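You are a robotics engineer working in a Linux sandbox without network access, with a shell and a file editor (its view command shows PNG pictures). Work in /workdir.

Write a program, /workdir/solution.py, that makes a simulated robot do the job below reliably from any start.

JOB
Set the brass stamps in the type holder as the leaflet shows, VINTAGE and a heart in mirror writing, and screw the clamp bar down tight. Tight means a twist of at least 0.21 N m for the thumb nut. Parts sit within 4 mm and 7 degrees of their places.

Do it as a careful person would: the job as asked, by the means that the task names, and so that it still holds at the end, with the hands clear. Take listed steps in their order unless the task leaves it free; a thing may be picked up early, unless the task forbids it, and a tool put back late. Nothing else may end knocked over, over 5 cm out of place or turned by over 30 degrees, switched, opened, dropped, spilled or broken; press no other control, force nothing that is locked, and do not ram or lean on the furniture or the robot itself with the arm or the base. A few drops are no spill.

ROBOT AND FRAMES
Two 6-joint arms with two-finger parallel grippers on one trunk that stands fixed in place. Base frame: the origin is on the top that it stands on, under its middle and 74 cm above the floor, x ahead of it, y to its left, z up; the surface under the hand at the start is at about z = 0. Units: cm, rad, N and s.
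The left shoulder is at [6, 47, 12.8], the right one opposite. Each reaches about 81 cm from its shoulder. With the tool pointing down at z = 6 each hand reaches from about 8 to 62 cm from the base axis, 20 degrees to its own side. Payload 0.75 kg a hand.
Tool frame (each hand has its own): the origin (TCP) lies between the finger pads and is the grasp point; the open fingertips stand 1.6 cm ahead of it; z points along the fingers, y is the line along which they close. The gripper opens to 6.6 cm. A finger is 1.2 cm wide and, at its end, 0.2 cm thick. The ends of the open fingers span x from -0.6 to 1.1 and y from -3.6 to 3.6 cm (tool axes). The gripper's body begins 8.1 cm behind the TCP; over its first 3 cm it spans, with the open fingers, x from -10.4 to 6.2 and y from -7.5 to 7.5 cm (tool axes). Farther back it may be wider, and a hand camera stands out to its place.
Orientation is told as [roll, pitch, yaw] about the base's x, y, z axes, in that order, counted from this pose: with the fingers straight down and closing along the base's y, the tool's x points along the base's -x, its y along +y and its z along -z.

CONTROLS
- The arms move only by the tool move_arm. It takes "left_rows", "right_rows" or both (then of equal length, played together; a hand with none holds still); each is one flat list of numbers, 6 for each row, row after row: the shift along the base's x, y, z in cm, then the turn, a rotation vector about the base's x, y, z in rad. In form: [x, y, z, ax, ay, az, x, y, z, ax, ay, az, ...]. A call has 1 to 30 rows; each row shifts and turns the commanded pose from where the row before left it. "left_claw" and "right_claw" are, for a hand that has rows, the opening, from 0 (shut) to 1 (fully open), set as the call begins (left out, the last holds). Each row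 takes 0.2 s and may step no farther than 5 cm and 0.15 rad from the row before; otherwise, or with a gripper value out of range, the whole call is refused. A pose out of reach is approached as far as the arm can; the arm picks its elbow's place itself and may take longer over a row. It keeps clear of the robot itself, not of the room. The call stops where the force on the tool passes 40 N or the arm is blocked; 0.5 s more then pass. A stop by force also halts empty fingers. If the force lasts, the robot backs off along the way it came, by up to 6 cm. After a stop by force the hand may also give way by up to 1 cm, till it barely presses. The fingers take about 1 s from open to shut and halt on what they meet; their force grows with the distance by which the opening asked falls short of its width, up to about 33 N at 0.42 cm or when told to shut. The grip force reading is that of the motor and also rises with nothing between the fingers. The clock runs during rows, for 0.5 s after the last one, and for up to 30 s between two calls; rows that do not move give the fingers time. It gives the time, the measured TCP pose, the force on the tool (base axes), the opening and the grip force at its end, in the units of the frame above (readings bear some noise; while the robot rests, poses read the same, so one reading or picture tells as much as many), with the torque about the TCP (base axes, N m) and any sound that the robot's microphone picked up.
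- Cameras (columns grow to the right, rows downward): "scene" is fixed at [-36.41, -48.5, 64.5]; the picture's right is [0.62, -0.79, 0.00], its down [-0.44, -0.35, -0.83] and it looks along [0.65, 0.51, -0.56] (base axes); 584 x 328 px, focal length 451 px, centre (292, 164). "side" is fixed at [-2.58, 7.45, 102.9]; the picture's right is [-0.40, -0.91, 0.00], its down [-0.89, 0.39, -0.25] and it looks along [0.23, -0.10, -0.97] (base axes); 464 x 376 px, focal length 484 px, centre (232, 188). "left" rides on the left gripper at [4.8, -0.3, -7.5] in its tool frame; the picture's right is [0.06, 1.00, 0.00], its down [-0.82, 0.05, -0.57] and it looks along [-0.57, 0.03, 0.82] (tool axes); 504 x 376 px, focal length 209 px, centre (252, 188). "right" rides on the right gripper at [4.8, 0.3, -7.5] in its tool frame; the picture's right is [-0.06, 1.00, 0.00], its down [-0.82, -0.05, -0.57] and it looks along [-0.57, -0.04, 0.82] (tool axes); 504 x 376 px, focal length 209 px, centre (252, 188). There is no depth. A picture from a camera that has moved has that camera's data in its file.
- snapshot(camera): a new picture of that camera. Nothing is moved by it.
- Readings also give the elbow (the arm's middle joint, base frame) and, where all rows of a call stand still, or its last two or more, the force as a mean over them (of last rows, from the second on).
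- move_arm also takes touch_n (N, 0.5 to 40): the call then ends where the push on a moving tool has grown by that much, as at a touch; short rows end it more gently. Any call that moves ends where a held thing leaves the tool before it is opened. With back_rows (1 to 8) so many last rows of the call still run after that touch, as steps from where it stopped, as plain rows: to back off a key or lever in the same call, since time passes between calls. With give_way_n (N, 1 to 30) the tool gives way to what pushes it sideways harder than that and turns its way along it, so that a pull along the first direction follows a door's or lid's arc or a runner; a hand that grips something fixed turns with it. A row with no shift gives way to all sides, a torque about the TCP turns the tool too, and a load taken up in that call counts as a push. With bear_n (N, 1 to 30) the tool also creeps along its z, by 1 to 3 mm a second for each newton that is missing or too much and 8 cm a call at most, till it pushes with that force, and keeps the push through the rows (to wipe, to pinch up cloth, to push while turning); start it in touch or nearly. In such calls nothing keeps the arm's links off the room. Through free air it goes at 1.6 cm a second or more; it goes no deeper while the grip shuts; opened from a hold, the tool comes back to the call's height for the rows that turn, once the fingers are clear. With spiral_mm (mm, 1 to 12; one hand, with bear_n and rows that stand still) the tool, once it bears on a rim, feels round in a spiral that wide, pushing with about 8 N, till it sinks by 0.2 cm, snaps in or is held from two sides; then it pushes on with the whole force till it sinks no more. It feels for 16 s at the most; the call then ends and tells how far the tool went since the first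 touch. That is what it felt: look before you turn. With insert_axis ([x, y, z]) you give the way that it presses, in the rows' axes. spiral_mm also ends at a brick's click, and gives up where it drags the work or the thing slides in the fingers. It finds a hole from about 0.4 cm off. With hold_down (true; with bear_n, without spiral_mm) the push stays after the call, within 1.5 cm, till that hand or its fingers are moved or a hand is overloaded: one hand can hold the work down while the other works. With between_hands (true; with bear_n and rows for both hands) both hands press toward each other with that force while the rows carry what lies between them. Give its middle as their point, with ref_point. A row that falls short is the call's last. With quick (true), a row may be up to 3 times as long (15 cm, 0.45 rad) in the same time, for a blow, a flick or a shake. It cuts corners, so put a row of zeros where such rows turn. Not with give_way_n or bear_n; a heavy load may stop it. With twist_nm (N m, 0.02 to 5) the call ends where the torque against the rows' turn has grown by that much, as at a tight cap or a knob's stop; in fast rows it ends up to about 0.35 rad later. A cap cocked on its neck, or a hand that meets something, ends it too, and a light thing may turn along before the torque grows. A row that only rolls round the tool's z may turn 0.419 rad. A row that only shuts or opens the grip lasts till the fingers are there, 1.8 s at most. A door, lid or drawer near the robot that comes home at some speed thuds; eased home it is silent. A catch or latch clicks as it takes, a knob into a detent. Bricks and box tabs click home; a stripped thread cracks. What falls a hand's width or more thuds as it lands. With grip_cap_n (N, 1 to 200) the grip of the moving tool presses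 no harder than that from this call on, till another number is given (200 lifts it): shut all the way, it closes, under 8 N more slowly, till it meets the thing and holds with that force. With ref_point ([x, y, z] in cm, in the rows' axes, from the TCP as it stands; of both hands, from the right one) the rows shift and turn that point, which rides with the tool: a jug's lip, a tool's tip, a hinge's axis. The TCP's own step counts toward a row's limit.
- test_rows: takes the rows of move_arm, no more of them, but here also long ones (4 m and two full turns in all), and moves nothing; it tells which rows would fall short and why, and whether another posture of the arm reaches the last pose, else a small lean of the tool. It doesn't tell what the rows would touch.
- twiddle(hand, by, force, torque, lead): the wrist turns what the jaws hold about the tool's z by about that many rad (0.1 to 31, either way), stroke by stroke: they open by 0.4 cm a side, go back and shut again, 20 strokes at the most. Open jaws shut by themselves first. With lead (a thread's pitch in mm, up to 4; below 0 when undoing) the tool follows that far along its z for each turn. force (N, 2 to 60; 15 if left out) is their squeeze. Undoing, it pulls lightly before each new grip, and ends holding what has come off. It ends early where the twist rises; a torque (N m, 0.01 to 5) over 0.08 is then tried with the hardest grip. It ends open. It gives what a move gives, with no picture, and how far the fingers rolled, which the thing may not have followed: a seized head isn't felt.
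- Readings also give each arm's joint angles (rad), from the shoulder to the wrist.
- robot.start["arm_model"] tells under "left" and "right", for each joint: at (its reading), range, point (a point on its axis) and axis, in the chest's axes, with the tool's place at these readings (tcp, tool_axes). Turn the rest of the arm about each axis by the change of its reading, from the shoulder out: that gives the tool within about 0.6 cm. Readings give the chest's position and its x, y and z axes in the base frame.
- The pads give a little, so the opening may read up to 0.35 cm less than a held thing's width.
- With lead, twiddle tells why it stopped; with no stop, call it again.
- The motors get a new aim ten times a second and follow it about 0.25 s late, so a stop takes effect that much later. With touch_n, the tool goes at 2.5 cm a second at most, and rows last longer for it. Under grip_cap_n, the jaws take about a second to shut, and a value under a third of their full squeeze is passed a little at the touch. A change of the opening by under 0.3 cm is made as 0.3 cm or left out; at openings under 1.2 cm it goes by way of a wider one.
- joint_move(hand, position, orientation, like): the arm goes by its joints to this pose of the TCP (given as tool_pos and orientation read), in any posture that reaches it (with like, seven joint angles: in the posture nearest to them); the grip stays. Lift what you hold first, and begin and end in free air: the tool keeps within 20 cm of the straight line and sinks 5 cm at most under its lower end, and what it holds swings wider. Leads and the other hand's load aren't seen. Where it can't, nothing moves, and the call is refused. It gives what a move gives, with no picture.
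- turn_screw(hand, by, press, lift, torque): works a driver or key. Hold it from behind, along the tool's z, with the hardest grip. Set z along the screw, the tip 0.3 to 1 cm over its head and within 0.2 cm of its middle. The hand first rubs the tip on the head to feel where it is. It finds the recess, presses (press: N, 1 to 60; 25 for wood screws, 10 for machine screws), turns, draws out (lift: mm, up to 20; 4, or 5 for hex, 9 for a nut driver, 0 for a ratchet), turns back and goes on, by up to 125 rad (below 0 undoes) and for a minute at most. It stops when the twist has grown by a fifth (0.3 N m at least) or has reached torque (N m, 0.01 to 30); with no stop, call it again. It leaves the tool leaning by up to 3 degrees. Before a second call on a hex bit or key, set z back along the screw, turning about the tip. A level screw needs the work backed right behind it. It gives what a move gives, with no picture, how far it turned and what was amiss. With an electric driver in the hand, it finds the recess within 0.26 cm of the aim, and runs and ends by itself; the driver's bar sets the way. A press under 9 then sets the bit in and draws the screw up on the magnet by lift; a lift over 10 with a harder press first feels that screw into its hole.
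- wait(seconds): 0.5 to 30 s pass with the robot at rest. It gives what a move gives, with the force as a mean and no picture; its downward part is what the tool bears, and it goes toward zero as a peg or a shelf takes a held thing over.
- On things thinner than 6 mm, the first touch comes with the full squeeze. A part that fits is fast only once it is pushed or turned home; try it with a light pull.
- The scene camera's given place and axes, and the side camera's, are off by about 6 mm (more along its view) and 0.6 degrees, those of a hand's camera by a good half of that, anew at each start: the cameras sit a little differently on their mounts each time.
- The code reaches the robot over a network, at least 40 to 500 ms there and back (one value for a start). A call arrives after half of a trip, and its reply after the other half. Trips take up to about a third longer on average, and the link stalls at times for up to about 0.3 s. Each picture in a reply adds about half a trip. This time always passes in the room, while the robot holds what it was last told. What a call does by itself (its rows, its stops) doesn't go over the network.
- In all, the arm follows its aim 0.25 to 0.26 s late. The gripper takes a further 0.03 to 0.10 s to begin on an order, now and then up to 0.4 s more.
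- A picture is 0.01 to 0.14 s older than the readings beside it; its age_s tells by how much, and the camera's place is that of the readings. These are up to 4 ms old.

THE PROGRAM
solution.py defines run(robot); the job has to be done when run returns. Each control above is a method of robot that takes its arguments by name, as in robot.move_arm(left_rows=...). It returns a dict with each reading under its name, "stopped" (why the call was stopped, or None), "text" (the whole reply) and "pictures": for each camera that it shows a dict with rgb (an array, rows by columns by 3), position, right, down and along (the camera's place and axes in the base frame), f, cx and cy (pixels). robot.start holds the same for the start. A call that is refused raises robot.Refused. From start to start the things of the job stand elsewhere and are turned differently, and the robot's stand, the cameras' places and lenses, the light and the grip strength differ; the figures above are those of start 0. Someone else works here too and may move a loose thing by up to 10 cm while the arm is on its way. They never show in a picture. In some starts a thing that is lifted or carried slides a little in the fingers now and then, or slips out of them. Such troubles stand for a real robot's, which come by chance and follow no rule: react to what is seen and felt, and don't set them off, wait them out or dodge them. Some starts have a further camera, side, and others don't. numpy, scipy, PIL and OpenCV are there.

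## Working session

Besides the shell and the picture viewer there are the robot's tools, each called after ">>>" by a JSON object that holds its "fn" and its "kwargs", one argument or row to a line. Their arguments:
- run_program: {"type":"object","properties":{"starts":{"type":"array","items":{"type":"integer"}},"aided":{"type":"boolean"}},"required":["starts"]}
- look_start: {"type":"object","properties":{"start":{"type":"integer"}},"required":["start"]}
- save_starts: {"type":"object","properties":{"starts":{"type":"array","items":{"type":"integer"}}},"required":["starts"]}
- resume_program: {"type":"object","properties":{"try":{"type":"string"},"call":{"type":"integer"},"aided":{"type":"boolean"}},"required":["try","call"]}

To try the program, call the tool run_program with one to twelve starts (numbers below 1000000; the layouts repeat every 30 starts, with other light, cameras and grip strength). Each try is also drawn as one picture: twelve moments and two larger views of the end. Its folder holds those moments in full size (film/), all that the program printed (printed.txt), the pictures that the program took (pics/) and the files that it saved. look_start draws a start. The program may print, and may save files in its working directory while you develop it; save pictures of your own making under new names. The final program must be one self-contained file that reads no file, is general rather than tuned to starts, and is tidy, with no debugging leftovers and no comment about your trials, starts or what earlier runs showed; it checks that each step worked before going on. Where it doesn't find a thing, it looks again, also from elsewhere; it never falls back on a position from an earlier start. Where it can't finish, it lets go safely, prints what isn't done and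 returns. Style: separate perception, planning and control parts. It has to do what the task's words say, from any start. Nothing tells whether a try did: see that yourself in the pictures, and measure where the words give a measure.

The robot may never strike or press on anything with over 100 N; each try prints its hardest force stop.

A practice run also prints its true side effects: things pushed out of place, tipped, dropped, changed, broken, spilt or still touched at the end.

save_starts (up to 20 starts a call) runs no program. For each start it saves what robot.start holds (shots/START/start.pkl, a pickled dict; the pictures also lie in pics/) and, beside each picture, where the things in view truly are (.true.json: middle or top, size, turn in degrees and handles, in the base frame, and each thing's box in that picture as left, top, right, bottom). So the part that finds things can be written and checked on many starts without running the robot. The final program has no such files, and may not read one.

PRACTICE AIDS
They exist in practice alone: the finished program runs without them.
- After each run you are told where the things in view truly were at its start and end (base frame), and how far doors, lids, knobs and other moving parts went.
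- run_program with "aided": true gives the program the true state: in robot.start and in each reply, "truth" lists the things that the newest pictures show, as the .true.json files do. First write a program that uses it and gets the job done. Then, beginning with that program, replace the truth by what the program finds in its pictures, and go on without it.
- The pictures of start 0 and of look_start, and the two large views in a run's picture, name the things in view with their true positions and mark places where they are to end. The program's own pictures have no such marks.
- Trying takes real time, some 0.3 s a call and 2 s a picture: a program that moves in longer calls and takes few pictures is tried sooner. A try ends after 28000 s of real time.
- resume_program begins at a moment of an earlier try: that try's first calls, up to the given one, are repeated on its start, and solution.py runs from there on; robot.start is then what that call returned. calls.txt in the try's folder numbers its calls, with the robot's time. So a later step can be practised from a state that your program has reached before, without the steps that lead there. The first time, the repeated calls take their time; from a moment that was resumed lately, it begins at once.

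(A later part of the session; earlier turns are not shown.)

>>> {"fn": "run_program", "kwargs": {
  "starts": [191,221,214,215,218,219,222,223,225,229],
  "aided": true
}}

```text
start 191: the program ran to its end; ended at 1075 s after 641 calls; force stops 0; side effects: none; picture: runs/022_start191/film.png
truly, at the start (base frame, cm): type holder middle [26.0, 10.5, 2.6], turned -90.0 degrees; letter v stamp middle [33.3, -3.1, 2.3], turned -158.0 degrees; letter i stamp middle [25.3, -21.2, 2.3], turned -168.0 degrees; letter n stamp middle [15.7, -4.7, 2.3], turned -97.0 degrees; letter t stamp middle [40.5, -0.5, 2.3], turned 4.0 degrees; letter a stamp middle [45.0, -20.7, 1.1], turned 69.0 degrees; letter g stamp middle [40.0, -12.1, 2.3], turned 135.0 degrees; letter e stamp middle [20.1, -19.0, 2.3], turned -114.0 degrees; heart stamp middle [33.7, 6.6, 2.3], turned -41.0 degrees; blue clamp bar middle [26.9, 33.4, 1.6], turned 161.0 degrees; thumb nut middle [38.8, 39.1, 1.2], turned 29.0 degrees; letter l stamp middle [37.5, -4.5, 2.3], turned -94.0 degrees; letter h stamp middle [37.5, 19.0, 2.3], turned -90.0 degrees; type board middle [29.0, 7.0, 0.6], turned -90.0 degrees; leaflet middle [53.5, 7.0, 13.3], turned -90.0 degrees
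truly, at the end (base frame, cm): type holder middle [26.0, 10.5, 2.6], turned -90.0 degrees; letter v stamp middle [26.0, -3.5, 3.7], turned -90.0 degrees; letter i stamp middle [26.0, -1.9, 3.7], turned 90.0 degrees; letter n stamp middle [26.0, -0.3, 3.7], turned 90.0 degrees; letter t stamp middle [26.0, 1.4, 3.7], turned -90.0 degrees; letter a stamp middle [26.0, 3.4, 3.7], turned -90.0 degrees; letter g stamp middle [26.0, 5.6, 3.7], turned -90.0 degrees; letter e stamp middle [26.1, 7.5, 3.7], turned -90.0 degrees; heart stamp middle [26.1, 9.5, 3.7], turned -90.0 degrees; blue clamp bar middle [26.0, 14.5, 3.0], turned -90.0 degrees; thumb nut middle [26.0, 16.0, 4.1], turned 120.0 degrees; letter h stamp middle [37.5, 19.0, 2.3], turned -90.0 degrees; type board middle [29.0, 7.0, 0.6], turned -90.0 degrees
[125] Setback: not found: A
[641] Done: the line is set and the clamp is tight.

start 221: the program ran to its end; ended at 963 s after 570 calls; force stops 0; side effects: none; picture: runs/022_start221/film.png
truly, at the start (base frame, cm): type holder middle [26.0, 10.5, 2.6], turned -90.0 degrees; letter v stamp middle [33.3, -3.1, 2.3], turned -158.0 degrees; letter i stamp middle [25.3, -21.2, 2.3], turned -168.0 degrees; letter n stamp middle [15.7, -4.7, 2.3], turned -97.0 degrees; letter t stamp middle [40.5, -0.5, 2.3], turned 4.0 degrees; letter a stamp middle [45.0, -20.7, 1.1], turned 69.0 degrees; letter g stamp middle [40.0, -12.1, 2.3], turned 135.0 degrees; letter e stamp middle [20.1, -19.0, 2.3], turned -114.0 degrees; heart stamp middle [33.7, 6.6, 2.3], turned -41.0 degrees; blue clamp bar middle [26.9, 33.4, 1.6], turned 161.0 degrees; thumb nut middle [38.8, 39.1, 1.2], turned 29.0 degrees; letter l stamp middle [37.5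, -4.5, 2.3], turned -94.0 degrees; type board middle [29.0, 7.0, 0.6], turned -90.0 degrees; leaflet middle [53.5, 7.0, 13.3], turned -90.0 degrees; letter h stamp middle [37.5, 19.0, 2.3], turned -90.0 degrees
truly, at the end (base frame, cm): type holder middle [26.0, 10.4, 2.6], turned -90.0 degrees; letter v stamp middle [26.0, -3.5, 3.7], turned -90.0 degrees; letter i stamp middle [26.0, -1.9, 3.7], turned 90.0 degrees; letter n stamp middle [26.0, -0.4, 3.7], turned 90.0 degrees; letter t stamp middle [26.0, 1.4, 3.7], turned -90.0 degrees; letter a stamp middle [26.0, 3.3, 3.7], turned -90.0 degrees; letter g stamp middle [26.0, 5.5, 3.7], turned -90.0 degrees; letter e stamp middle [26.0, 7.4, 3.7], turned -90.0 degrees; heart stamp middle [26.0, 9.5, 3.7], turned -90.0 degrees; blue clamp bar middle [25.9, 14.4, 3.0], turned -89.0 degrees; thumb nut middle [26.0, 15.9, 4.1], turned 108.0 degrees; letter h stamp middle [37.5, 19.0, 2.3], turned -90.0 degrees; type board middle [29.0, 7.0, 0.6], turned -90.0 degrees
[570] Done: the line is set and the clamp is tight.

start 214: the program ran to its end; ended at 1126 s after 623 calls; force stops 0; side effects: none; picture: runs/022_start214/film.png
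truly, at the start (base frame, cm): type holder middle [17.8, 2.7, 2.6], turned -102.0 degrees; letter v stamp middle [38.3, 21.8, 2.3], turned 88.0 degrees; letter i stamp middle [45.5, -24.2, 1.1], turned 81.0 degrees; letter n stamp middle [29.8, -1.6, 2.3], turned 25.0 degrees; letter t stamp middle [33.2, 4.6, 2.3], turned 115.0 degrees; letter a stamp middle [15.3, -19.8, 2.3], turned 83.0 degrees; letter g stamp middle [34.6, -17.2, 2.3], turned -148.0 degrees; letter e stamp middle [26.1, -27.5, 2.3], turned 132.0 degrees; heart stamp middle [34.4, -0.3, 2.3], turned -150.0 degrees; blue clamp bar middle [27.5, 32.8, 1.6], turned -5.0 degrees; thumb nut middle [31.7, 21.0, 1.7], turned 158.0 degrees; letter h stamp middle [37.5, 14.0, 2.3], turned -90.0 degrees; letter l stamp middle [37.5, -9.5, 2.3], turned -94.0 degrees; type board middle [29.0, 2.0, 0.6], turned -90.0 degrees; leaflet middle [53.7, 1.9, 13.3], turned -90.0 degrees
truly, at the end (base frame, cm): type holder middle [17.8, 2.7, 2.6], turned -102.0 degrees; letter v stamp middle [15.0, -11.0, 3.7], turned -102.0 degrees; letter i stamp middle [15.3, -9.5, 3.7], turned -102.0 degrees; letter n stamp middle [15.6, -8.0, 3.7], turned 78.0 degrees; letter t stamp middle [16.0, -6.2, 3.7], turned -102.0 degrees; letter a stamp middle [16.4, -4.3, 3.7], turned -102.0 degrees; letter g stamp middle [16.8, -2.2, 3.7], turned -102.0 degrees; letter e stamp middle [17.2, -0.3, 3.7], turned -102.0 degrees; heart stamp middle [17.6, 1.7, 3.7], turned -102.0 degrees; blue clamp bar middle [18.7, 6.7, 3.0], turned -101.0 degrees; thumb nut middle [18.9, 8.0, 4.1], turned 33.0 degrees; letter h stamp middle [37.5, 14.0, 2.3], turned -90.0 degrees; letter l stamp middle [37.5, -9.5, 2.3], turned -94.0 degrees
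[273] Setback: A is not where it was
[423] Setback: nut is not where it was
[623] Done: the line is set and the clamp is tight.

start 215: the program ran to its end; ended at 903 s after 510 calls; force stops 0; side effects: none; picture: runs/022_start215/film.png
truly, at the start (base frame, cm): type holder middle [14.9, -10.0, 2.6], turned 78.0 degrees; letter v stamp middle [33.0, 15.6, 2.3], turned -171.0 degrees; letter i stamp middle [40.5, -26.9, 2.3], turned 141.0 degrees; letter n stamp middle [46.0, -30.0, 1.1], turned -93.0 degrees; letter t stamp middle [33.4, 6.8, 2.3], turned -60.0 degrees; letter a stamp middle [27.7, -20.0, 2.3], turned 10.0 degrees; letter g stamp middle [33.0, -18.3, 2.3], turned 175.0 degrees; letter e stamp middle [29.1, 0.6, 2.3], turned -55.0 degrees; heart stamp middle [35.8, -4.6, 2.3], turned 140.0 degrees; blue clamp bar middle [30.3, 26.6, 1.6], turned 128.0 degrees; thumb nut middle [22.2, 25.7, 1.7], turned 158.0 degrees; letter l stamp middle [37.5, -14.5, 2.3], turned -94.0 degrees; letter h stamp middle [37.5, 9.0, 2.3], turned -90.0 degrees; type board middle [29.0, -3.0, 0.6], turned -90.0 degrees; leaflet middle [53.5, -3.0, 13.3], turned -90.0 degrees
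truly, at the end (base frame, cm): type holder middle [14.9, -10.0, 2.6], turned 78.0 degrees; letter v stamp middle [17.7, 3.7, 3.7], turned 78.0 degrees; letter i stamp middle [17.4, 2.1, 3.7], turned -102.0 degrees; letter n stamp middle [17.1, 0.6, 3.7], turned 78.0 degrees; letter t stamp middle [16.7, -1.1, 3.7], turned 78.0 degrees; letter a stamp middle [16.3, -3.0, 3.7], turned 78.0 degrees; letter g stamp middle [15.9, -5.2, 3.7], turned 78.0 degrees; letter e stamp middle [15.5, -7.1, 3.7], turned 78.0 degrees; heart stamp middle [15.1, -9.1, 3.7], turned 78.0 degrees; blue clamp bar middle [14.0, -14.0, 3.0], turned 78.0 degrees; thumb nut middle [13.8, -15.4, 4.1], turned 72.0 degrees; letter l stamp middle [37.5, -14.5, 2.3], turned -94.0 degrees; letter h stamp middle [37.5, 9.0, 2.3], turned -90.0 degrees
[510] Done: the line is set and the clamp is tight.

start 218: the program ran to its end; ended at 1192 s after 658 calls; force stops 0; side effects: none; picture: runs/022_start218/film.png
truly, at the start (base frame, cm): type holder middle [29.9, -8.0, 2.6], turned 93.0 degrees; letter v stamp middle [41.7, -4.0, 2.3], turned 169.0 degrees; letter i stamp middle [21.6, -20.4, 2.3], turned -140.0 degrees; letter n stamp middle [35.5, -41.3, 0.9], turned 136.0 degrees; letter t stamp middle [42.8, -9.3, 2.3], turned 8.0 degrees; letter a stamp middle [25.5, -38.4, 2.3], turned 47.0 degrees; letter g stamp middle [37.6, -3.6, 2.3], turned -73.0 degrees; letter e stamp middle [36.5, -16.3, 2.3], turned -150.0 degrees; heart stamp middle [38.9, -25.4, 2.3], turned 37.0 degrees; blue clamp bar middle [42.0, 14.5, 1.6], turned -86.0 degrees; thumb nut middle [37.7, 23.8, 1.3], turned -177.0 degrees; letter l stamp middle [42.5, -19.5, 2.3], turned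 -94.0 degrees; letter h stamp middle [42.5, 4.0, 2.3], turned -90.0 degrees; type board middle [34.0, -8.0, 0.6], turned -90.0 degrees; leaflet middle [58.6, -8.4, 13.3], turned -90.0 degrees
truly, at the end (base frame, cm): type holder middle [30.0, -7.9, 2.6], turned 93.0 degrees; letter v stamp middle [29.3, 6.1, 3.7], turned 93.0 degrees; letter i stamp middle [29.4, 4.5, 3.7], turned 93.0 degrees; letter n stamp middle [29.4, 3.0, 3.7], turned -87.0 degrees; letter t stamp middle [29.6, 1.2, 3.7], turned 93.0 degrees; letter a stamp middle [29.7, -0.7, 3.7], turned 93.0 degrees; letter g stamp middle [29.8, -3.0, 3.7], turned 93.0 degrees; letter e stamp middle [29.9, -4.9, 3.7], turned 93.0 degrees; heart stamp middle [30.0, -6.9, 3.7], turned 93.0 degrees; blue clamp bar middle [30.2, -11.9, 3.0], turned 93.0 degrees; thumb nut middle [30.3, -13.4, 4.1], turned -39.0 degrees; letter l stamp middle [42.5, -19.5, 2.3], turned -94.0 degrees; leaflet middle [44.9, 79.0, 13.3], turned -90.0 degrees; type board middle [34.0, -8.0, 0.6], turned -90.0 degrees
[114] Setback: the right arm was stopped: stopped in row 5 (right hand): the held thing left the tool; the commanded pose is now the measured one
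[157] Setback: the left arm was stopped: stopped in row 5 (left hand): the held thing left the tool; the commanded pose is now the measured one
[658] Done: the line is set and the clamp is tight.

start 219: the program ran to its end; ended at 1273 s after 733 calls; force stops 0; side effects: none; picture: runs/022_start219/film.png
truly, at the start (base frame, cm): type holder middle [18.3, 11.5, 2.6], turned 94.0 degrees; letter v stamp middle [32.8, -4.2, 2.3], turned 112.0 degrees; letter i stamp middle [26.4, -24.5, 2.3], turned -159.0 degrees; letter n stamp middle [26.4, -15.7, 2.3], turned 180.0 degrees; letter t stamp middle [38.9, 1.0, 2.3], turned 88.0 degrees; letter a stamp middle [39.2, -22.2, 2.3], turned 171.0 degrees; letter g stamp middle [39.5, 6.5, 2.3], turned 162.0 degrees; letter e stamp middle [18.5, -21.8, 2.3], turned -158.0 degrees; heart stamp middle [34.8, 8.8, 2.3], turned -122.0 degrees; blue clamp bar middle [36.0, 33.4, 1.5], turned 104.0 degrees; thumb nut middle [34.3, 24.0, 1.7], turned -178.0 degrees; letter l stamp middle [37.5, -9.5, 2.3], turned -94.0 degrees; letter h stamp middle [37.5, 14.0, 2.3], turned -90.0 degrees; type board middle [29.0, 2.0, 0.6], turned -90.0 degrees; leaflet middle [54.1, -0.3, 13.3], turned -90.0 degrees
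truly, at the end (base frame, cm): type holder middle [18.3, 11.4, 2.6], turned 94.0 degrees; letter v stamp middle [17.4, 25.4, 3.7], turned 94.0 degrees; letter i stamp middle [17.6, 23.8, 3.7], turned -86.0 degrees; letter n stamp middle [17.6, 22.3, 3.7], turned -86.0 degrees; letter t stamp middle [17.7, 20.5, 3.7], turned 94.0 degrees; letter a stamp middle [17.9, 18.6, 3.7], turned 94.0 degrees; letter g stamp middle [18.0, 16.4, 3.7], turned 94.0 degrees; letter e stamp middle [18.1, 14.5, 3.7], turned 94.0 degrees; heart stamp middle [18.3, 12.4, 3.7], turned 94.0 degrees; blue clamp bar middle [18.6, 7.5, 3.0], turned 93.0 degrees; thumb nut middle [18.7, 6.0, 4.1], turned 38.0 degrees; letter h stamp middle [37.5, 14.0, 2.3], turned -90.0 degrees; letter l stamp middle [37.5, -9.5, 2.3], turned -94.0 degrees
[123] Setback: the left arm was stopped: stopped in row 7 (left hand): the held thing left the tool; the commanded pose is now the measured one
[355] Setback: the left arm was stopped: stopped in row 17 (left hand): the held thing left the tool; the commanded pose is now the measured one
[490] Setback: the right arm was stopped: stopped in row 6 (right hand): the held thing left the tool; the commanded pose is now the measured one
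[733] Done: the line is set and the clamp is tight.

start 222: the program ran to its end; ended at 1285 s after 607 calls; force stops 0; side effects: none; picture: runs/022_start222/film.png
truly, at the start (base frame, cm): type holder middle [21.7, 9.1, 2.6], turned -95.0 degrees; letter v stamp middle [41.1, -15.9, 2.3], turned -164.0 degrees; letter i stamp middle [14.2, -22.3, 1.2], turned 177.0 degrees; letter n stamp middle [28.8, -26.6, 2.3], turned -148.0 degrees; letter t stamp middle [32.6, -9.8, 2.3], turned -18.0 degrees; letter a stamp middle [15.5, -27.7, 2.3], turned 95.0 degrees; letter g stamp middle [35.8, -21.1, 2.3], turned 68.0 degrees; letter e stamp middle [21.5, -36.0, 0.8], turned 169.0 degrees; heart stamp middle [40.6, -8.6, 2.3], turned 164.0 degrees; blue clamp bar middle [37.0, 19.5, 1.6], turned -86.0 degrees; thumb nut middle [29.9, 25.9, 1.7], turned 171.0 degrees; letter h stamp middle [37.5, 9.0, 2.3], turned -90.0 degrees; letter l stamp middle [37.5, -14.5, 2.3], turned -94.0 degrees; type board middle [29.0, -3.0, 0.6], turned -90.0 degrees; leaflet middle [53.5, -3.0, 13.3], turned -90.0 degrees
truly, at the end (base frame, cm): type holder middle [21.7, 9.2, 2.6], turned -95.0 degrees; letter v stamp middle [20.5, -4.7, 3.7], turned -95.0 degrees; letter i stamp middle [20.7, -3.1, 3.7], turned 85.0 degrees; letter n stamp middle [20.8, -1.6, 3.7], turned -95.0 degrees; letter t stamp middle [21.0, 0.2, 3.7], turned -95.0 degrees; letter a stamp middle [21.1, 2.1, 3.7], turned -95.0 degrees; letter g stamp middle [21.3, 4.3, 3.7], turned -95.0 degrees; letter e stamp middle [21.5, 6.2, 3.7], turned -95.0 degrees; heart stamp middle [21.6, 8.3, 3.7], turned -95.0 degrees; blue clamp bar middle [22.1, 13.2, 3.0], turned -95.0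 degrees; thumb nut middle [22.2, 14.7, 4.1], turned 40.0 degrees; letter l stamp middle [37.5, -14.5, 2.3], turned -94.0 degrees; leaflet middle [39.9, 84.0, 13.3], turned -90.0 degrees; letter h stamp middle [37.5, 9.0, 2.3], turned -90.0 degrees
[235] Setback: G is not where it was
[607] Done: the line is set and the clamp is tight.

start 223: the program ran to its end; ended at 869 s after 492 calls; force stops 0; side effects: none; picture: runs/022_start223/film.png
truly, at the start (base frame, cm): type holder middle [26.0, 5.5, 2.6], turned -90.0 degrees; letter v stamp middle [39.2, -3.0, 2.3], turned 99.0 degrees; letter i stamp middle [19.4, -8.4, 2.3], turned 80.0 degrees; letter n stamp middle [23.0, -13.9, 2.3], turned 17.0 degrees; letter t stamp middle [38.6, 19.6, 2.3], turned -67.0 degrees; letter a stamp middle [23.0, -27.5, 2.3], turned 134.0 degrees; letter g stamp middle [39.8, -14.7, 2.3], turned -118.0 degrees; letter e stamp middle [16.4, -12.9, 2.3], turned 54.0 degrees; heart stamp middle [33.4, -9.0, 2.3], turned -161.0 degrees; blue clamp bar middle [44.0, 28.9, 1.4], turned -23.0 degrees; thumb nut middle [22.4, 26.6, 1.7], turned 177.0 degrees; letter l stamp middle [37.5, -9.5, 2.3], turned -94.0 degrees; letter h stamp middle [37.5, 14.0, 2.3], turned -90.0 degrees; type board middle [29.0, 2.0, 0.6], turned -90.0 degrees; leaflet middle [53.8, 2.3, 13.3], turned -90.0 degrees
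truly, at the end (base frame, cm): type holder middle [25.9, 5.6, 2.6], turned -90.0 degrees; letter v stamp middle [25.9, -8.4, 3.7], turned -90.0 degrees; letter i stamp middle [26.0, -6.8, 3.7], turned -90.0 degrees; letter n stamp middle [25.9, -5.3, 3.7], turned -90.0 degrees; letter t stamp middle [25.9, -3.5, 3.7], turned -90.0 degrees; letter a stamp middle [25.9, -1.6, 3.7], turned -90.0 degrees; letter g stamp middle [25.9, 0.7, 3.7], turned -90.0 degrees; letter e stamp middle [25.9, 2.6, 3.7], turned -90.0 degrees; heart stamp middle [25.9, 4.6, 3.7], turned -90.0 degrees; blue clamp bar middle [25.9, 9.7, 3.0], turned -90.0 degrees; thumb nut middle [25.9, 11.1, 4.1], turned 59.0 degrees; letter h stamp middle [37.5, 14.0, 2.3], turned -90.0 degrees; letter l stamp middle [37.5, -9.5, 2.3], turned -94.0 degrees
[492] Done: the line is set and the clamp is tight.

start 225: the program ran to its end; ended at 1000 s after 603 calls; force stops 0; side effects: none; picture: runs/022_start225/film.png
truly, at the start (base frame, cm): type holder middle [21.0, 5.5, 2.6], turned -90.0 degrees; letter v stamp middle [35.3, 8.2, 2.3], turned 104.0 degrees; letter i stamp middle [37.6, -21.5, 2.3], turned -62.0 degrees; letter n stamp middle [24.6, -14.0, 2.3], turned 130.0 degrees; letter t stamp middle [31.1, 18.7, 2.3], turned 25.0 degrees; letter a stamp middle [29.0, -31.7, 1.1], turned 164.0 degrees; letter g stamp middle [28.4, 10.4, 2.3], turned -14.0 degrees; letter e stamp middle [15.1, -2.0, 2.3], turned -83.0 degrees; heart stamp middle [36.0, 2.0, 2.3], turned -109.0 degrees; blue clamp bar middle [32.7, 30.1, 1.6], turned -111.0 degrees; thumb nut middle [14.3, 16.8, 1.7], turned -62.0 degrees; letter l stamp middle [32.5, -9.5, 2.3], turned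 -94.0 degrees; leaflet middle [48.5, 2.0, 13.3], turned -90.0 degrees; type board middle [24.0, 2.0, 0.6], turned -90.0 degrees; letter h stamp middle [32.5, 14.0, 2.3], turned -90.0 degrees
truly, at the end (base frame, cm): type holder middle [21.0, 5.4, 2.6], turned -90.0 degrees; letter v stamp middle [21.0, -8.6, 3.7], turned -90.0 degrees; letter i stamp middle [21.0, -7.0, 3.7], turned 90.0 degrees; letter n stamp middle [20.9, -5.5, 3.7], turned -90.0 degrees; letter t stamp middle [21.0, -3.7, 3.7], turned -90.0 degrees; letter a stamp middle [20.9, -1.8, 3.7], turned -90.0 degrees; letter g stamp middle [21.0, 0.4, 3.7], turned -90.0 degrees; letter e stamp middle [21.0, 2.4, 3.7], turned -90.0 degrees; heart stamp middle [21.0, 4.4, 3.7], turned -90.0 degrees; blue clamp bar middle [21.0, 9.4, 3.0], turned -90.0 degrees; thumb nut middle [21.0, 10.9, 4.1], turned -170.0 degrees; letter h stamp middle [32.5, 14.0, 2.3], turned -90.0 degrees; letter l stamp middle [32.5, -9.5, 2.3], turned -94.0 degrees
[396] Setback: nut is not where it was
[603] Done: the line is set and the clamp is tight.

start 229: the program ran to its end; ended at 822 s after 457 calls; force stops 0; side effects: none; picture: runs/022_start229/film.png
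truly, at the start (base frame, cm): type holder middle [26.0, 0.5, 2.6], turned -90.0 degrees; letter v stamp middle [37.3, 18.4, 2.3], turned -177.0 degrees; letter i stamp middle [25.0, -22.9, 2.3], turned -54.0 degrees; letter n stamp middle [17.3, 2.9, 2.3], turned -94.0 degrees; letter t stamp middle [38.8, -24.4, 2.3], turned -131.0 degrees; letter a stamp middle [23.2, -30.9, 2.3], turned 13.0 degrees; letter g stamp middle [33.4, -3.8, 2.3], turned 88.0 degrees; letter e stamp middle [32.0, -8.5, 2.3], turned 54.0 degrees; heart stamp middle [37.5, -3.0, 2.3], turned -86.0 degrees; blue clamp bar middle [37.7, 26.6, 1.6], turned 101.0 degrees; thumb nut middle [24.3, 20.8, 1.7], turned 124.0 degrees; letter h stamp middle [37.5, 9.0, 2.3], turned -90.0 degrees; type board middle [29.0, -3.0, 0.6], turned -90.0 degrees; letter l stamp middle [37.5, -14.5, 2.3], turned -94.0 degrees; leaflet middle [53.5, -3.0, 13.3], turned -90.0 degrees
truly, at the end (base frame, cm): type holder middle [26.0, 0.4, 2.6], turned -90.0 degrees; letter v stamp middle [26.0, -13.5, 3.7], turned -90.0 degrees; letter i stamp middle [26.0, -11.9, 3.7], turned 90.0 degrees; letter n stamp middle [26.0, -10.4, 3.7], turned 90.0 degrees; letter t stamp middle [26.0, -8.6, 3.7], turned -90.0 degrees; letter a stamp middle [26.0, -6.7, 3.7], turned -90.0 degrees; letter g stamp middle [26.0, -4.5, 3.7], turned -90.0 degrees; letter e stamp middle [26.0, -2.6, 3.7], turned -90.0 degrees; heart stamp middle [26.0, -0.5, 3.7], turned -90.0 degrees; blue clamp bar middle [26.0, 4.5, 3.0], turned -90.0 degrees; thumb nut middle [26.0, 5.9, 4.1], turned 25.0 degrees; letter l stamp middle [37.5, -14.5, 2.3], turned -94.0 degrees; leaflet middle [39.9, 84.0, 13.3], turned -90.0 degrees; letter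 h stamp middle [37.5, 9.0, 2.3], turned -90.0 degrees
[110] Setback: the right arm was stopped: stopped in row 1 (right hand): the held thing left the tool; the commanded pose is now the measured one
[457] Done: the line is set and the clamp is tight.
```

```bash
cd /workdir; grep gently runs/022*/trace.txt | awk -F: '{print $1, $2}' | cut -c1-150 | tail -40
```

```text
runs/022_start191/trace.txt  587    gently 26.9 0.040 idle 0.08 [0.06 0.07 0.03 0.06 0.05 0.09 0.09 0.09 0.08 0.05 0.13 0.1  0.1  0.09 0.1  0.07 0.06 
runs/022_start191/trace.txt  622    gently 30.0 0.300 idle 0.08 [0.04 0.1  0.13 0.1  0.13 0.11 0.11 0.08 0.08 0.05 0.09 0.07 0.11 0.1  0.07 0.06 0.15 
runs/022_start214/trace.txt  567    gently 26.9 0.035 idle 0.06 [0.05 0.06 0.07 0.04 0.11 0.05 0.07 0.09 0.06 0.05 0.05 0.04 0.08 0.07 0.09 0.12 0.03 
runs/022_start214/trace.txt  600    gently 29.9 0.307 idle 0.06 [0.06 0.07 0.05 0.07 0.06 0.08 0.09 0.06 0.05 0.02 0.04 0.09 0.07 0.02 0.03 0.08 0.11 
runs/022_start215/trace.txt  452    gently 26.9 0.040 idle 0.06 [0.04 0.01 0.06 0.12 0.05 0.04 0.1  0.07 0.1  0.07 0.08 0.07 0.03 0.08 0.03 0.06 0.06 
runs/022_start215/trace.txt  487    gently 30.0 0.290 idle 0.07 [0.08 0.09 0.09 0.1  0.09 0.07 0.08 0.08 0.06 0.09 0.06 0.06 0.07 0.06 0.08 0.11 0.11 
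runs/022_start218/trace.txt  601    gently 26.9 0.060 idle 0.08 [0.02 0.02 0.04 0.1  0.08 0.09 0.1  0.08 0.09 0.08 0.08 0.08 0.07 0.06 0.08 0.14 0.09 
runs/022_start218/trace.txt  636    gently 30.0 0.340 idle 0.07 [0.12 0.08 0.05 0.06 0.05 0.06 0.06 0.07 0.02 0.03 0.07 0.02 0.07 0.07 0.09 0.07 0.09 
runs/022_start219/trace.txt  680    gently 26.9 0.053 idle 0.07 [0.05 0.03 0.02 0.1  0.11 0.07 0.11 0.07 0.1  0.07 0.08 0.08 0.06 0.1  0.12 0.07 0.02 
runs/022_start219/trace.txt  713    gently 30.1 0.290 idle 0.07 [0.05 0.07 0.04 0.05 0.03 0.04 0.08 0.06 0.08 0.04 0.03 0.04 0.04 0.03 0.02 0.07 0.05 
runs/022_start221/trace.txt  503    gently 26.9 0.017 idle 0.07 [0.02 0.09 0.07 0.1  0.07 0.1  0.09 0.07 0.09 0.04 0.07 0.09 0.09 0.05 0.08 0.08 0.04 
runs/022_start221/trace.txt  537    gently 29.9 0.218 idle 0.08 [0.1  0.04 0.09 0.08 0.09 0.1  0.03 0.06 0.02 0.11 0.06 0.07 0.07 0.1  0.06 0.09 0.1  
runs/022_start221/trace.txt  550    gently 30.2 0.282 idle 0.08 [0.3  0.36 0.39 0.32 0.32 0.37 0.34] [-5.29 -0.08  4.19]
runs/022_start222/trace.txt  506    gently 26.9 0.035 idle 0.08 [0.05 0.06 0.01 0.07 0.07 0.1  0.11 0.09 0.11 0.08 0.08 0.07 0.05 0.1  0.08 0.07 0.08 
runs/022_start222/trace.txt  541    gently 30.0 0.117 idle 0.08 [0.09 0.06 0.05 0.07 0.06 0.07 0.08 0.08 0.07 0.06 0.12 0.08 0.1  0.04 0.09 0.08 0.05 
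runs/022_start222/trace.txt  556    gently 30.4 0.207 idle 0.08 [0.22 0.27 0.28 0.26 0.24 0.31 0.31 0.09 0.07 0.08] [-5.18 -0.14  4.22]
runs/022_start222/trace.txt  573    gently 30.9 0.220 idle 0.08 [0.14 0.29 0.25 0.27 0.32 0.27 0.31 0.12 0.17 0.16] [-5.29 -0.17  4.15]
runs/022_start222/trace.txt  588    gently 31.4 0.233 idle 0.08 [0.19 0.18 0.25 0.29 0.35 0.29 0.3  0.25 0.09 0.1 ] [-5.31 -0.07  4.13]
runs/022_start223/trace.txt  437    gently 26.9 0.040 idle 0.07 [0.05 0.03 0.02 0.09 0.08 0.07 0.07 0.07 0.06 0.05 0.05 0.09 0.04 0.07 0.04 0.06 0.09 
runs/022_start223/trace.txt  470    gently 30.0 0.293 idle 0.07 [-0.01  0.07 -0.01  0.06  0.07  0.08  0.06  0.08  0.07  0.07  0.04  0.07  0.11  0.06  
runs/022_start225/trace.txt  538    gently 26.9 0.023 idle 0.07 [0.05 0.08 0.06 0.07 0.07 0.06 0.04 0.07 0.1  0.08 0.08 0.07 0.03 0.09 0.11 0.08 0.07 
runs/022_start225/trace.txt  581    gently 30.2 0.297 idle 0.07 [0.12 0.09 0.05 0.1  0.07 0.06 0.07 0.07 0.05 0.06 0.09 0.04 0.06 0.1  0.07 0.12 0.11 
runs/022_start229/trace.txt  399    gently 26.9 0.060 idle 0.08 [0.04 0.04 0.03 0.11 0.1  0.09 0.12 0.1  0.06 0.05 0.08 0.08 0.1  0.08 0.08 0.11 0.08 
runs/022_start229/trace.txt  434    gently 30.0 0.317 idle 0.08 [0.1  0.09 0.06 0.08 0.06 0.06 0.09 0.08 0.04 0.11 0.04 0.06 0.04 0.04 0.11 0.08 0.08 
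```

```bash
cd /workdir && cat src/a_base.py src/b_control.py
```

```text
"""Set the line VINTAGE + heart in the type holder and clamp it with the bar and the thumb nut.

Parts of this file: geometry, control (the arms), perception (the hand cameras), planning
(grasps and paths) and the job itself. Lengths are in cm, angles in rad, poses are 4 x 4 matrices.
"""
import collections
import copy
import itertools
import math

import cv2
import numpy as np

# ----------------------------------------------------------------------------------------------
# Geometry
# ----------------------------------------------------------------------------------------------

X, Y, Z = np.eye(3)
SIDE = {'left': 1, 'right': -1}


def rot(vector):
    """Rotation matrix of a rotation vector."""
    return cv2.Rodrigues(np.asarray(vector, float))[0]


def rotvec(matrix):
    """Rotation vector of a rotation matrix."""
    skew = np.array([matrix[2, 1] - matrix[1, 2], matrix[0, 2] - matrix[2, 0], matrix[1, 0] - matrix[0, 1]]) / 2
    if np.trace(matrix) > 2.99:
        return skew
    return cv2.Rodrigues(np.ascontiguousarray(matrix))[0].ravel()


def pose(position=(0, 0, 0), rotation=np.eye(3)):
    result = np.eye(4)
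    result[:3, :3], result[:3, 3] = rotation, position
    return result


def flat_pose(x, y, z, yaw):
    return pose((x, y, z), rot(yaw * Z))


def inverse(frame):
    return pose(-frame[:3, 3] @ frame[:3, :3], frame[:3, :3].T)


def apply(frame, points):
    return np.asarray(points) @ frame[:3, :3].T + frame[:3, 3]


def shifted(frame, shift):
    return pose(frame[:3, 3] + shift, frame[:3, :3])


def twisted(frame, twist, pivot):
    """The frame turned by twist[3:] about the pivot and shifted by twist[:3]."""
    turn = rot(twist[3:])
    return pose(turn @ (frame[:3, 3] - pivot) + pivot + twist[:3], turn @ frame[:3, :3])


def difference(start, end):
    """Shift and rotation vector that take one pose to another."""
    return np.r_[end[:3, 3] - start[:3, 3], rotvec(end[:3, :3] @ start[:3, :3].T)]


def unit(vectors):
    return vectors / (np.linalg.norm(vectors, axis=-1, keepdims=True) + 1e-12)


def yaw_of(frame):
    return math.atan2(frame[1, 0], frame[0, 0])


def tool_pose(position, roll=0.0, pitch=0.0, yaw=0.0):
    """Tool pose in the robot's convention: all angles zero is fingers straight down."""
    return pose(position, rot(yaw * Z) @ rot(pitch * Y) @ rot(roll * X) @ np.diag([-1.0, 1.0, -1.0]))


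UPPER_ARM = np.array([5.95, 0.0, 30.0])
FOREARM, HAND_LENGTH = 30.0, 20.0


def shoulder(hand):
    return np.array([6.0, 47.0 * SIDE[hand], 12.8])


def arm_frames(hand, q):
    """Tool pose, joint axes and joint positions at the joint angles q."""
    axes, frames, turn = [], [], np.eye(3)
    for axis, angle in zip((Z, Y, Y, Z, Y, Z), q):
        axes.append(turn @ axis)
        turn = turn @ rot(axis * angle)
        frames.append(turn)
    elbow = shoulder(hand) + frames[1] @ UPPER_ARM
    wrist = elbow + FOREARM * frames[2][:, 2]
    joints = [shoulder(hand)] * 2 + [elbow] + [wrist] * 3
    return pose(wrist + HAND_LENGTH * turn[:, 2], turn), np.array(axes), np.array(joints)


def forward(hand, q):
    return arm_frames(hand, q)[0]


def joint_angles(hand, tool):
    """Elbow-up joint angles for a tool pose; a pose out of reach gives a straight elbow."""
    x, y, z = tool[:3, 3] - HAND_LENGTH * tool[:3, 2] - shoulder(hand)
    upper, kink = math.hypot(*UPPER_ARM), math.atan2(UPPER_ARM[0], UPPER_ARM[2])
    cosine = (x * x + y * y + z * z - upper ** 2 - FOREARM ** 2) / (2 * upper * FOREARM)
    bend = math.acos(min(1.0, max(-1.0, cosine)))
    waist = math.atan2(y, x)
    lean = math.atan2(math.hypot(x, y), z) - math.atan2(FOREARM * math.sin(bend), upper + FOREARM * math.cos(bend))
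    w = (rot(waist * Z) @ rot((lean + bend) * Y)).T @ tool[:3, :3]
    return np.array([waist, lean - kink, bend + kink, math.atan2(w[1, 2], w[0, 2]),
                     math.acos(min(1.0, max(-1.0, w[2, 2]))), math.atan2(w[2, 1], -w[2, 0])])


def joint_path(hand, start, end, spacing=3.0):
    """Joint angles along a straight line of the TCP, with the wrist roll staying inside its range."""
    first, last = forward(hand, start), forward(hand, end)
    normal = np.cross(first[:3, 2], last[:3, 2])
    swing = unit(normal) * math.atan2(np.linalg.norm(normal), first[:3, 2] @ last[:3, 2])
    shift = last[:3, 3] - first[:3, 3]
    count = math.ceil(max(np.linalg.norm(shift) / spacing, np.abs(end - start).max() / 0.25, 1))
    path = []
    for part in np.arange(1, count) / count:
        q = joint_angles(hand, pose(first[:3, 3] + part * shift, rot(part * swing) @ first[:3, :3]))
        q[5] = start[5] + part * (end[5] - start[5])
        path.append(q)
    return path + [end]


# ----------------------------------------------------------------------------------------------
# Control
# ----------------------------------------------------------------------------------------------

FULL_OPENING = 6.6


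class Trouble(Exception):
    """A step did not work out."""


class Arm:
    """Moves one arm by joint angles.

    A joint rests behind its command by a sag and by a dead band from friction. Both grow with the
    lever of the hand's weight; what is left over is learnt from where the arm comes to rest.
    """
    SAG_PER_CM = np.array([0, 0.55, 0.15, 0.5, 0.2, 0]) / 1000
    BAND = np.array([5.1, 1.0, 7.6, 2.0, 1.8, 6.1]) / 1000
    BAND_PER_CM = np.array([0, 0.24, 0.03, 0.3, 0.2, 0]) / 1000
    LEAST_STEP = np.array([0.7, 0.8, 1.0, 2.0, 1.7, 6.0]) / 1000
    START_SAG = 0.85

    def __init__(self, robot, hand):
        self.robot, self.hand = robot, hand
        self.read(robot.start)
        self.command = tool_pose(forward(hand, self.q)[:3, 3] + self.START_SAG * Z)
        self.side = np.zeros(6)
        self.learnt = np.c_[[0, 0.007, -0.003, 0, -0.003, 0], np.zeros(6)]
        self.doubt = np.diag(np.repeat([0.006, 0.0015, 0.25, 0.002], [6, 6, 3, 3])) ** 2

    def read(self, reply):
        self.q = joint_angles(self.hand, tool_pose(reply[self.hand + '_tool_pos'], *reply[self.hand + '_orientation']))
        self.width = reply[self.hand + '_width']
        self.reply = reply

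    def aim(self, q, side):
        """The command that brings the joints to q from these sides; side 0 leaves a joint at rest."""
        tool, axes, joints = arm_frames(self.hand, q)
        lever = np.cross(axes, tool[:3, 3] - joints)[:, 2]
        band = self.BAND + self.BAND_PER_CM * np.abs(lever) + self.learnt[:, 1]
        return forward(self.hand, q + self.SAG_PER_CM * lever + self.learnt[:, 0] + side * band)

    def lose_command(self):
        """The robot has changed the command by itself: guess it, and let the next free moves correct the guess."""
        self.command = self.aim(self.q, np.zeros(6))
        self.doubt[12:, 12:] += np.diag(np.repeat([0.6, 0.03], 3)) ** 2

    def learn(self, expected, distance):
        """Kalman step for the joints' offsets and bands, and for the command (its place, and its turn in tool axes)."""
        tool, axes, joints = arm_frames(self.hand, self.q)
        jacobian = np.hstack([np.cross(axes, tool[:3, 3] - joints), axes @ tool[:3, :3]]).T
        rows = np.abs(self.side)[:, None] * np.hstack([np.eye(6), np.diag(self.side), -np.linalg.pinv(jacobian)])
        self.doubt += np.diag(np.repeat([0.0008 + 0.003 * distance, 0.0003 + 0.001 * distance, 0], 6)) ** 2
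        spread = rows @ self.doubt @ rows.T + np.eye(6) * 0.003 ** 2
        gain, limit = self.doubt @ rows.T @ np.linalg.inv(spread), 2.5 * np.sqrt(np.diag(spread))
        step = gain @ np.clip(expected - self.q, -limit, limit)
        self.doubt -= gain @ rows @ self.doubt
        self.learnt += step[:12].reshape(2, 6).T
        self.command = pose(self.command[:3, 3] + step[12:15], self.command[:3, :3] @ rot(step[15:]))

    def send(self, rows, opening=None, **options):
        """Play the rows. Returns why they were not played to the end, or None."""
        if opening is not None:
            options[self.hand + '_claw'] = float(np.clip(opening / FULL_OPENING, 0, 1))
        for first in range(0, len(rows), 30):
            options[self.hand + '_rows'] = [float(value) for row in rows[first:first + 30] for value in row]
            try:
                self.read(self.robot.move_arm(**options))
            except self.robot.Refused as refusal:
                raise Trouble(f'a move of the {self.hand} arm was refused: {refusal}') from refusal
            if self.reply['stopped'] or 'out of reach' in self.reply['text']:
                self.lose_command()
                return self.reply['stopped'] or 'out of reach'
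        for row in rows:
            self.command = twisted(self.command, row, self.command[:3, 3])
        return None

    def follow(self, path, opening=None, pace=3.0, free=True, **options):
        """Run through a list of joint angles at pace cm a row. free: the hand will touch nothing."""
        start = at = self.q
        aims = [self.command]
        for q in path:
            moving = np.abs(q - at) > self.LEAST_STEP
            side = np.where(moving, np.sign(q - at), 0 if len(aims) == 1 else self.side)
            if len(aims) == 1:
                aims.append(self.aim(at, side))
            at, self.side = np.where(moving, q, at), side
            aims.append(self.aim(at, side))
        rows = []
        for before, after in zip(aims, aims[1:]):
            step = difference(before, after)
            count = math.ceil(max(np.linalg.norm(step[:3]) / pace, np.linalg.norm(step[3:]) / 0.14, 1))
            rows += [step / count] * count
        rows[-1:] = [rows[-1] * 0.7, rows[-1] * 0.3]
        stopped = self.send(rows, opening, **options)
        if free and not stopped:
            self.learn(at, min(1.0, np.linalg.norm(at - start)))
        return stopped

    def grip(self, opening):
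        return self.send([np.zeros(6)] * 2, opening)

    def roll(self, angle):
        """Roll the wrist on from where it was told to be. Returns the upward torque on the tool."""
        stopped = self.send([np.r_[0, 0, 0, angle * self.command[:3, 2]], np.zeros(6), np.zeros(6)])
        if stopped:
            raise Trouble(f'the {self.hand} wrist was stopped: {stopped}')
        return self.reply[self.hand + '_torque'][2]
```

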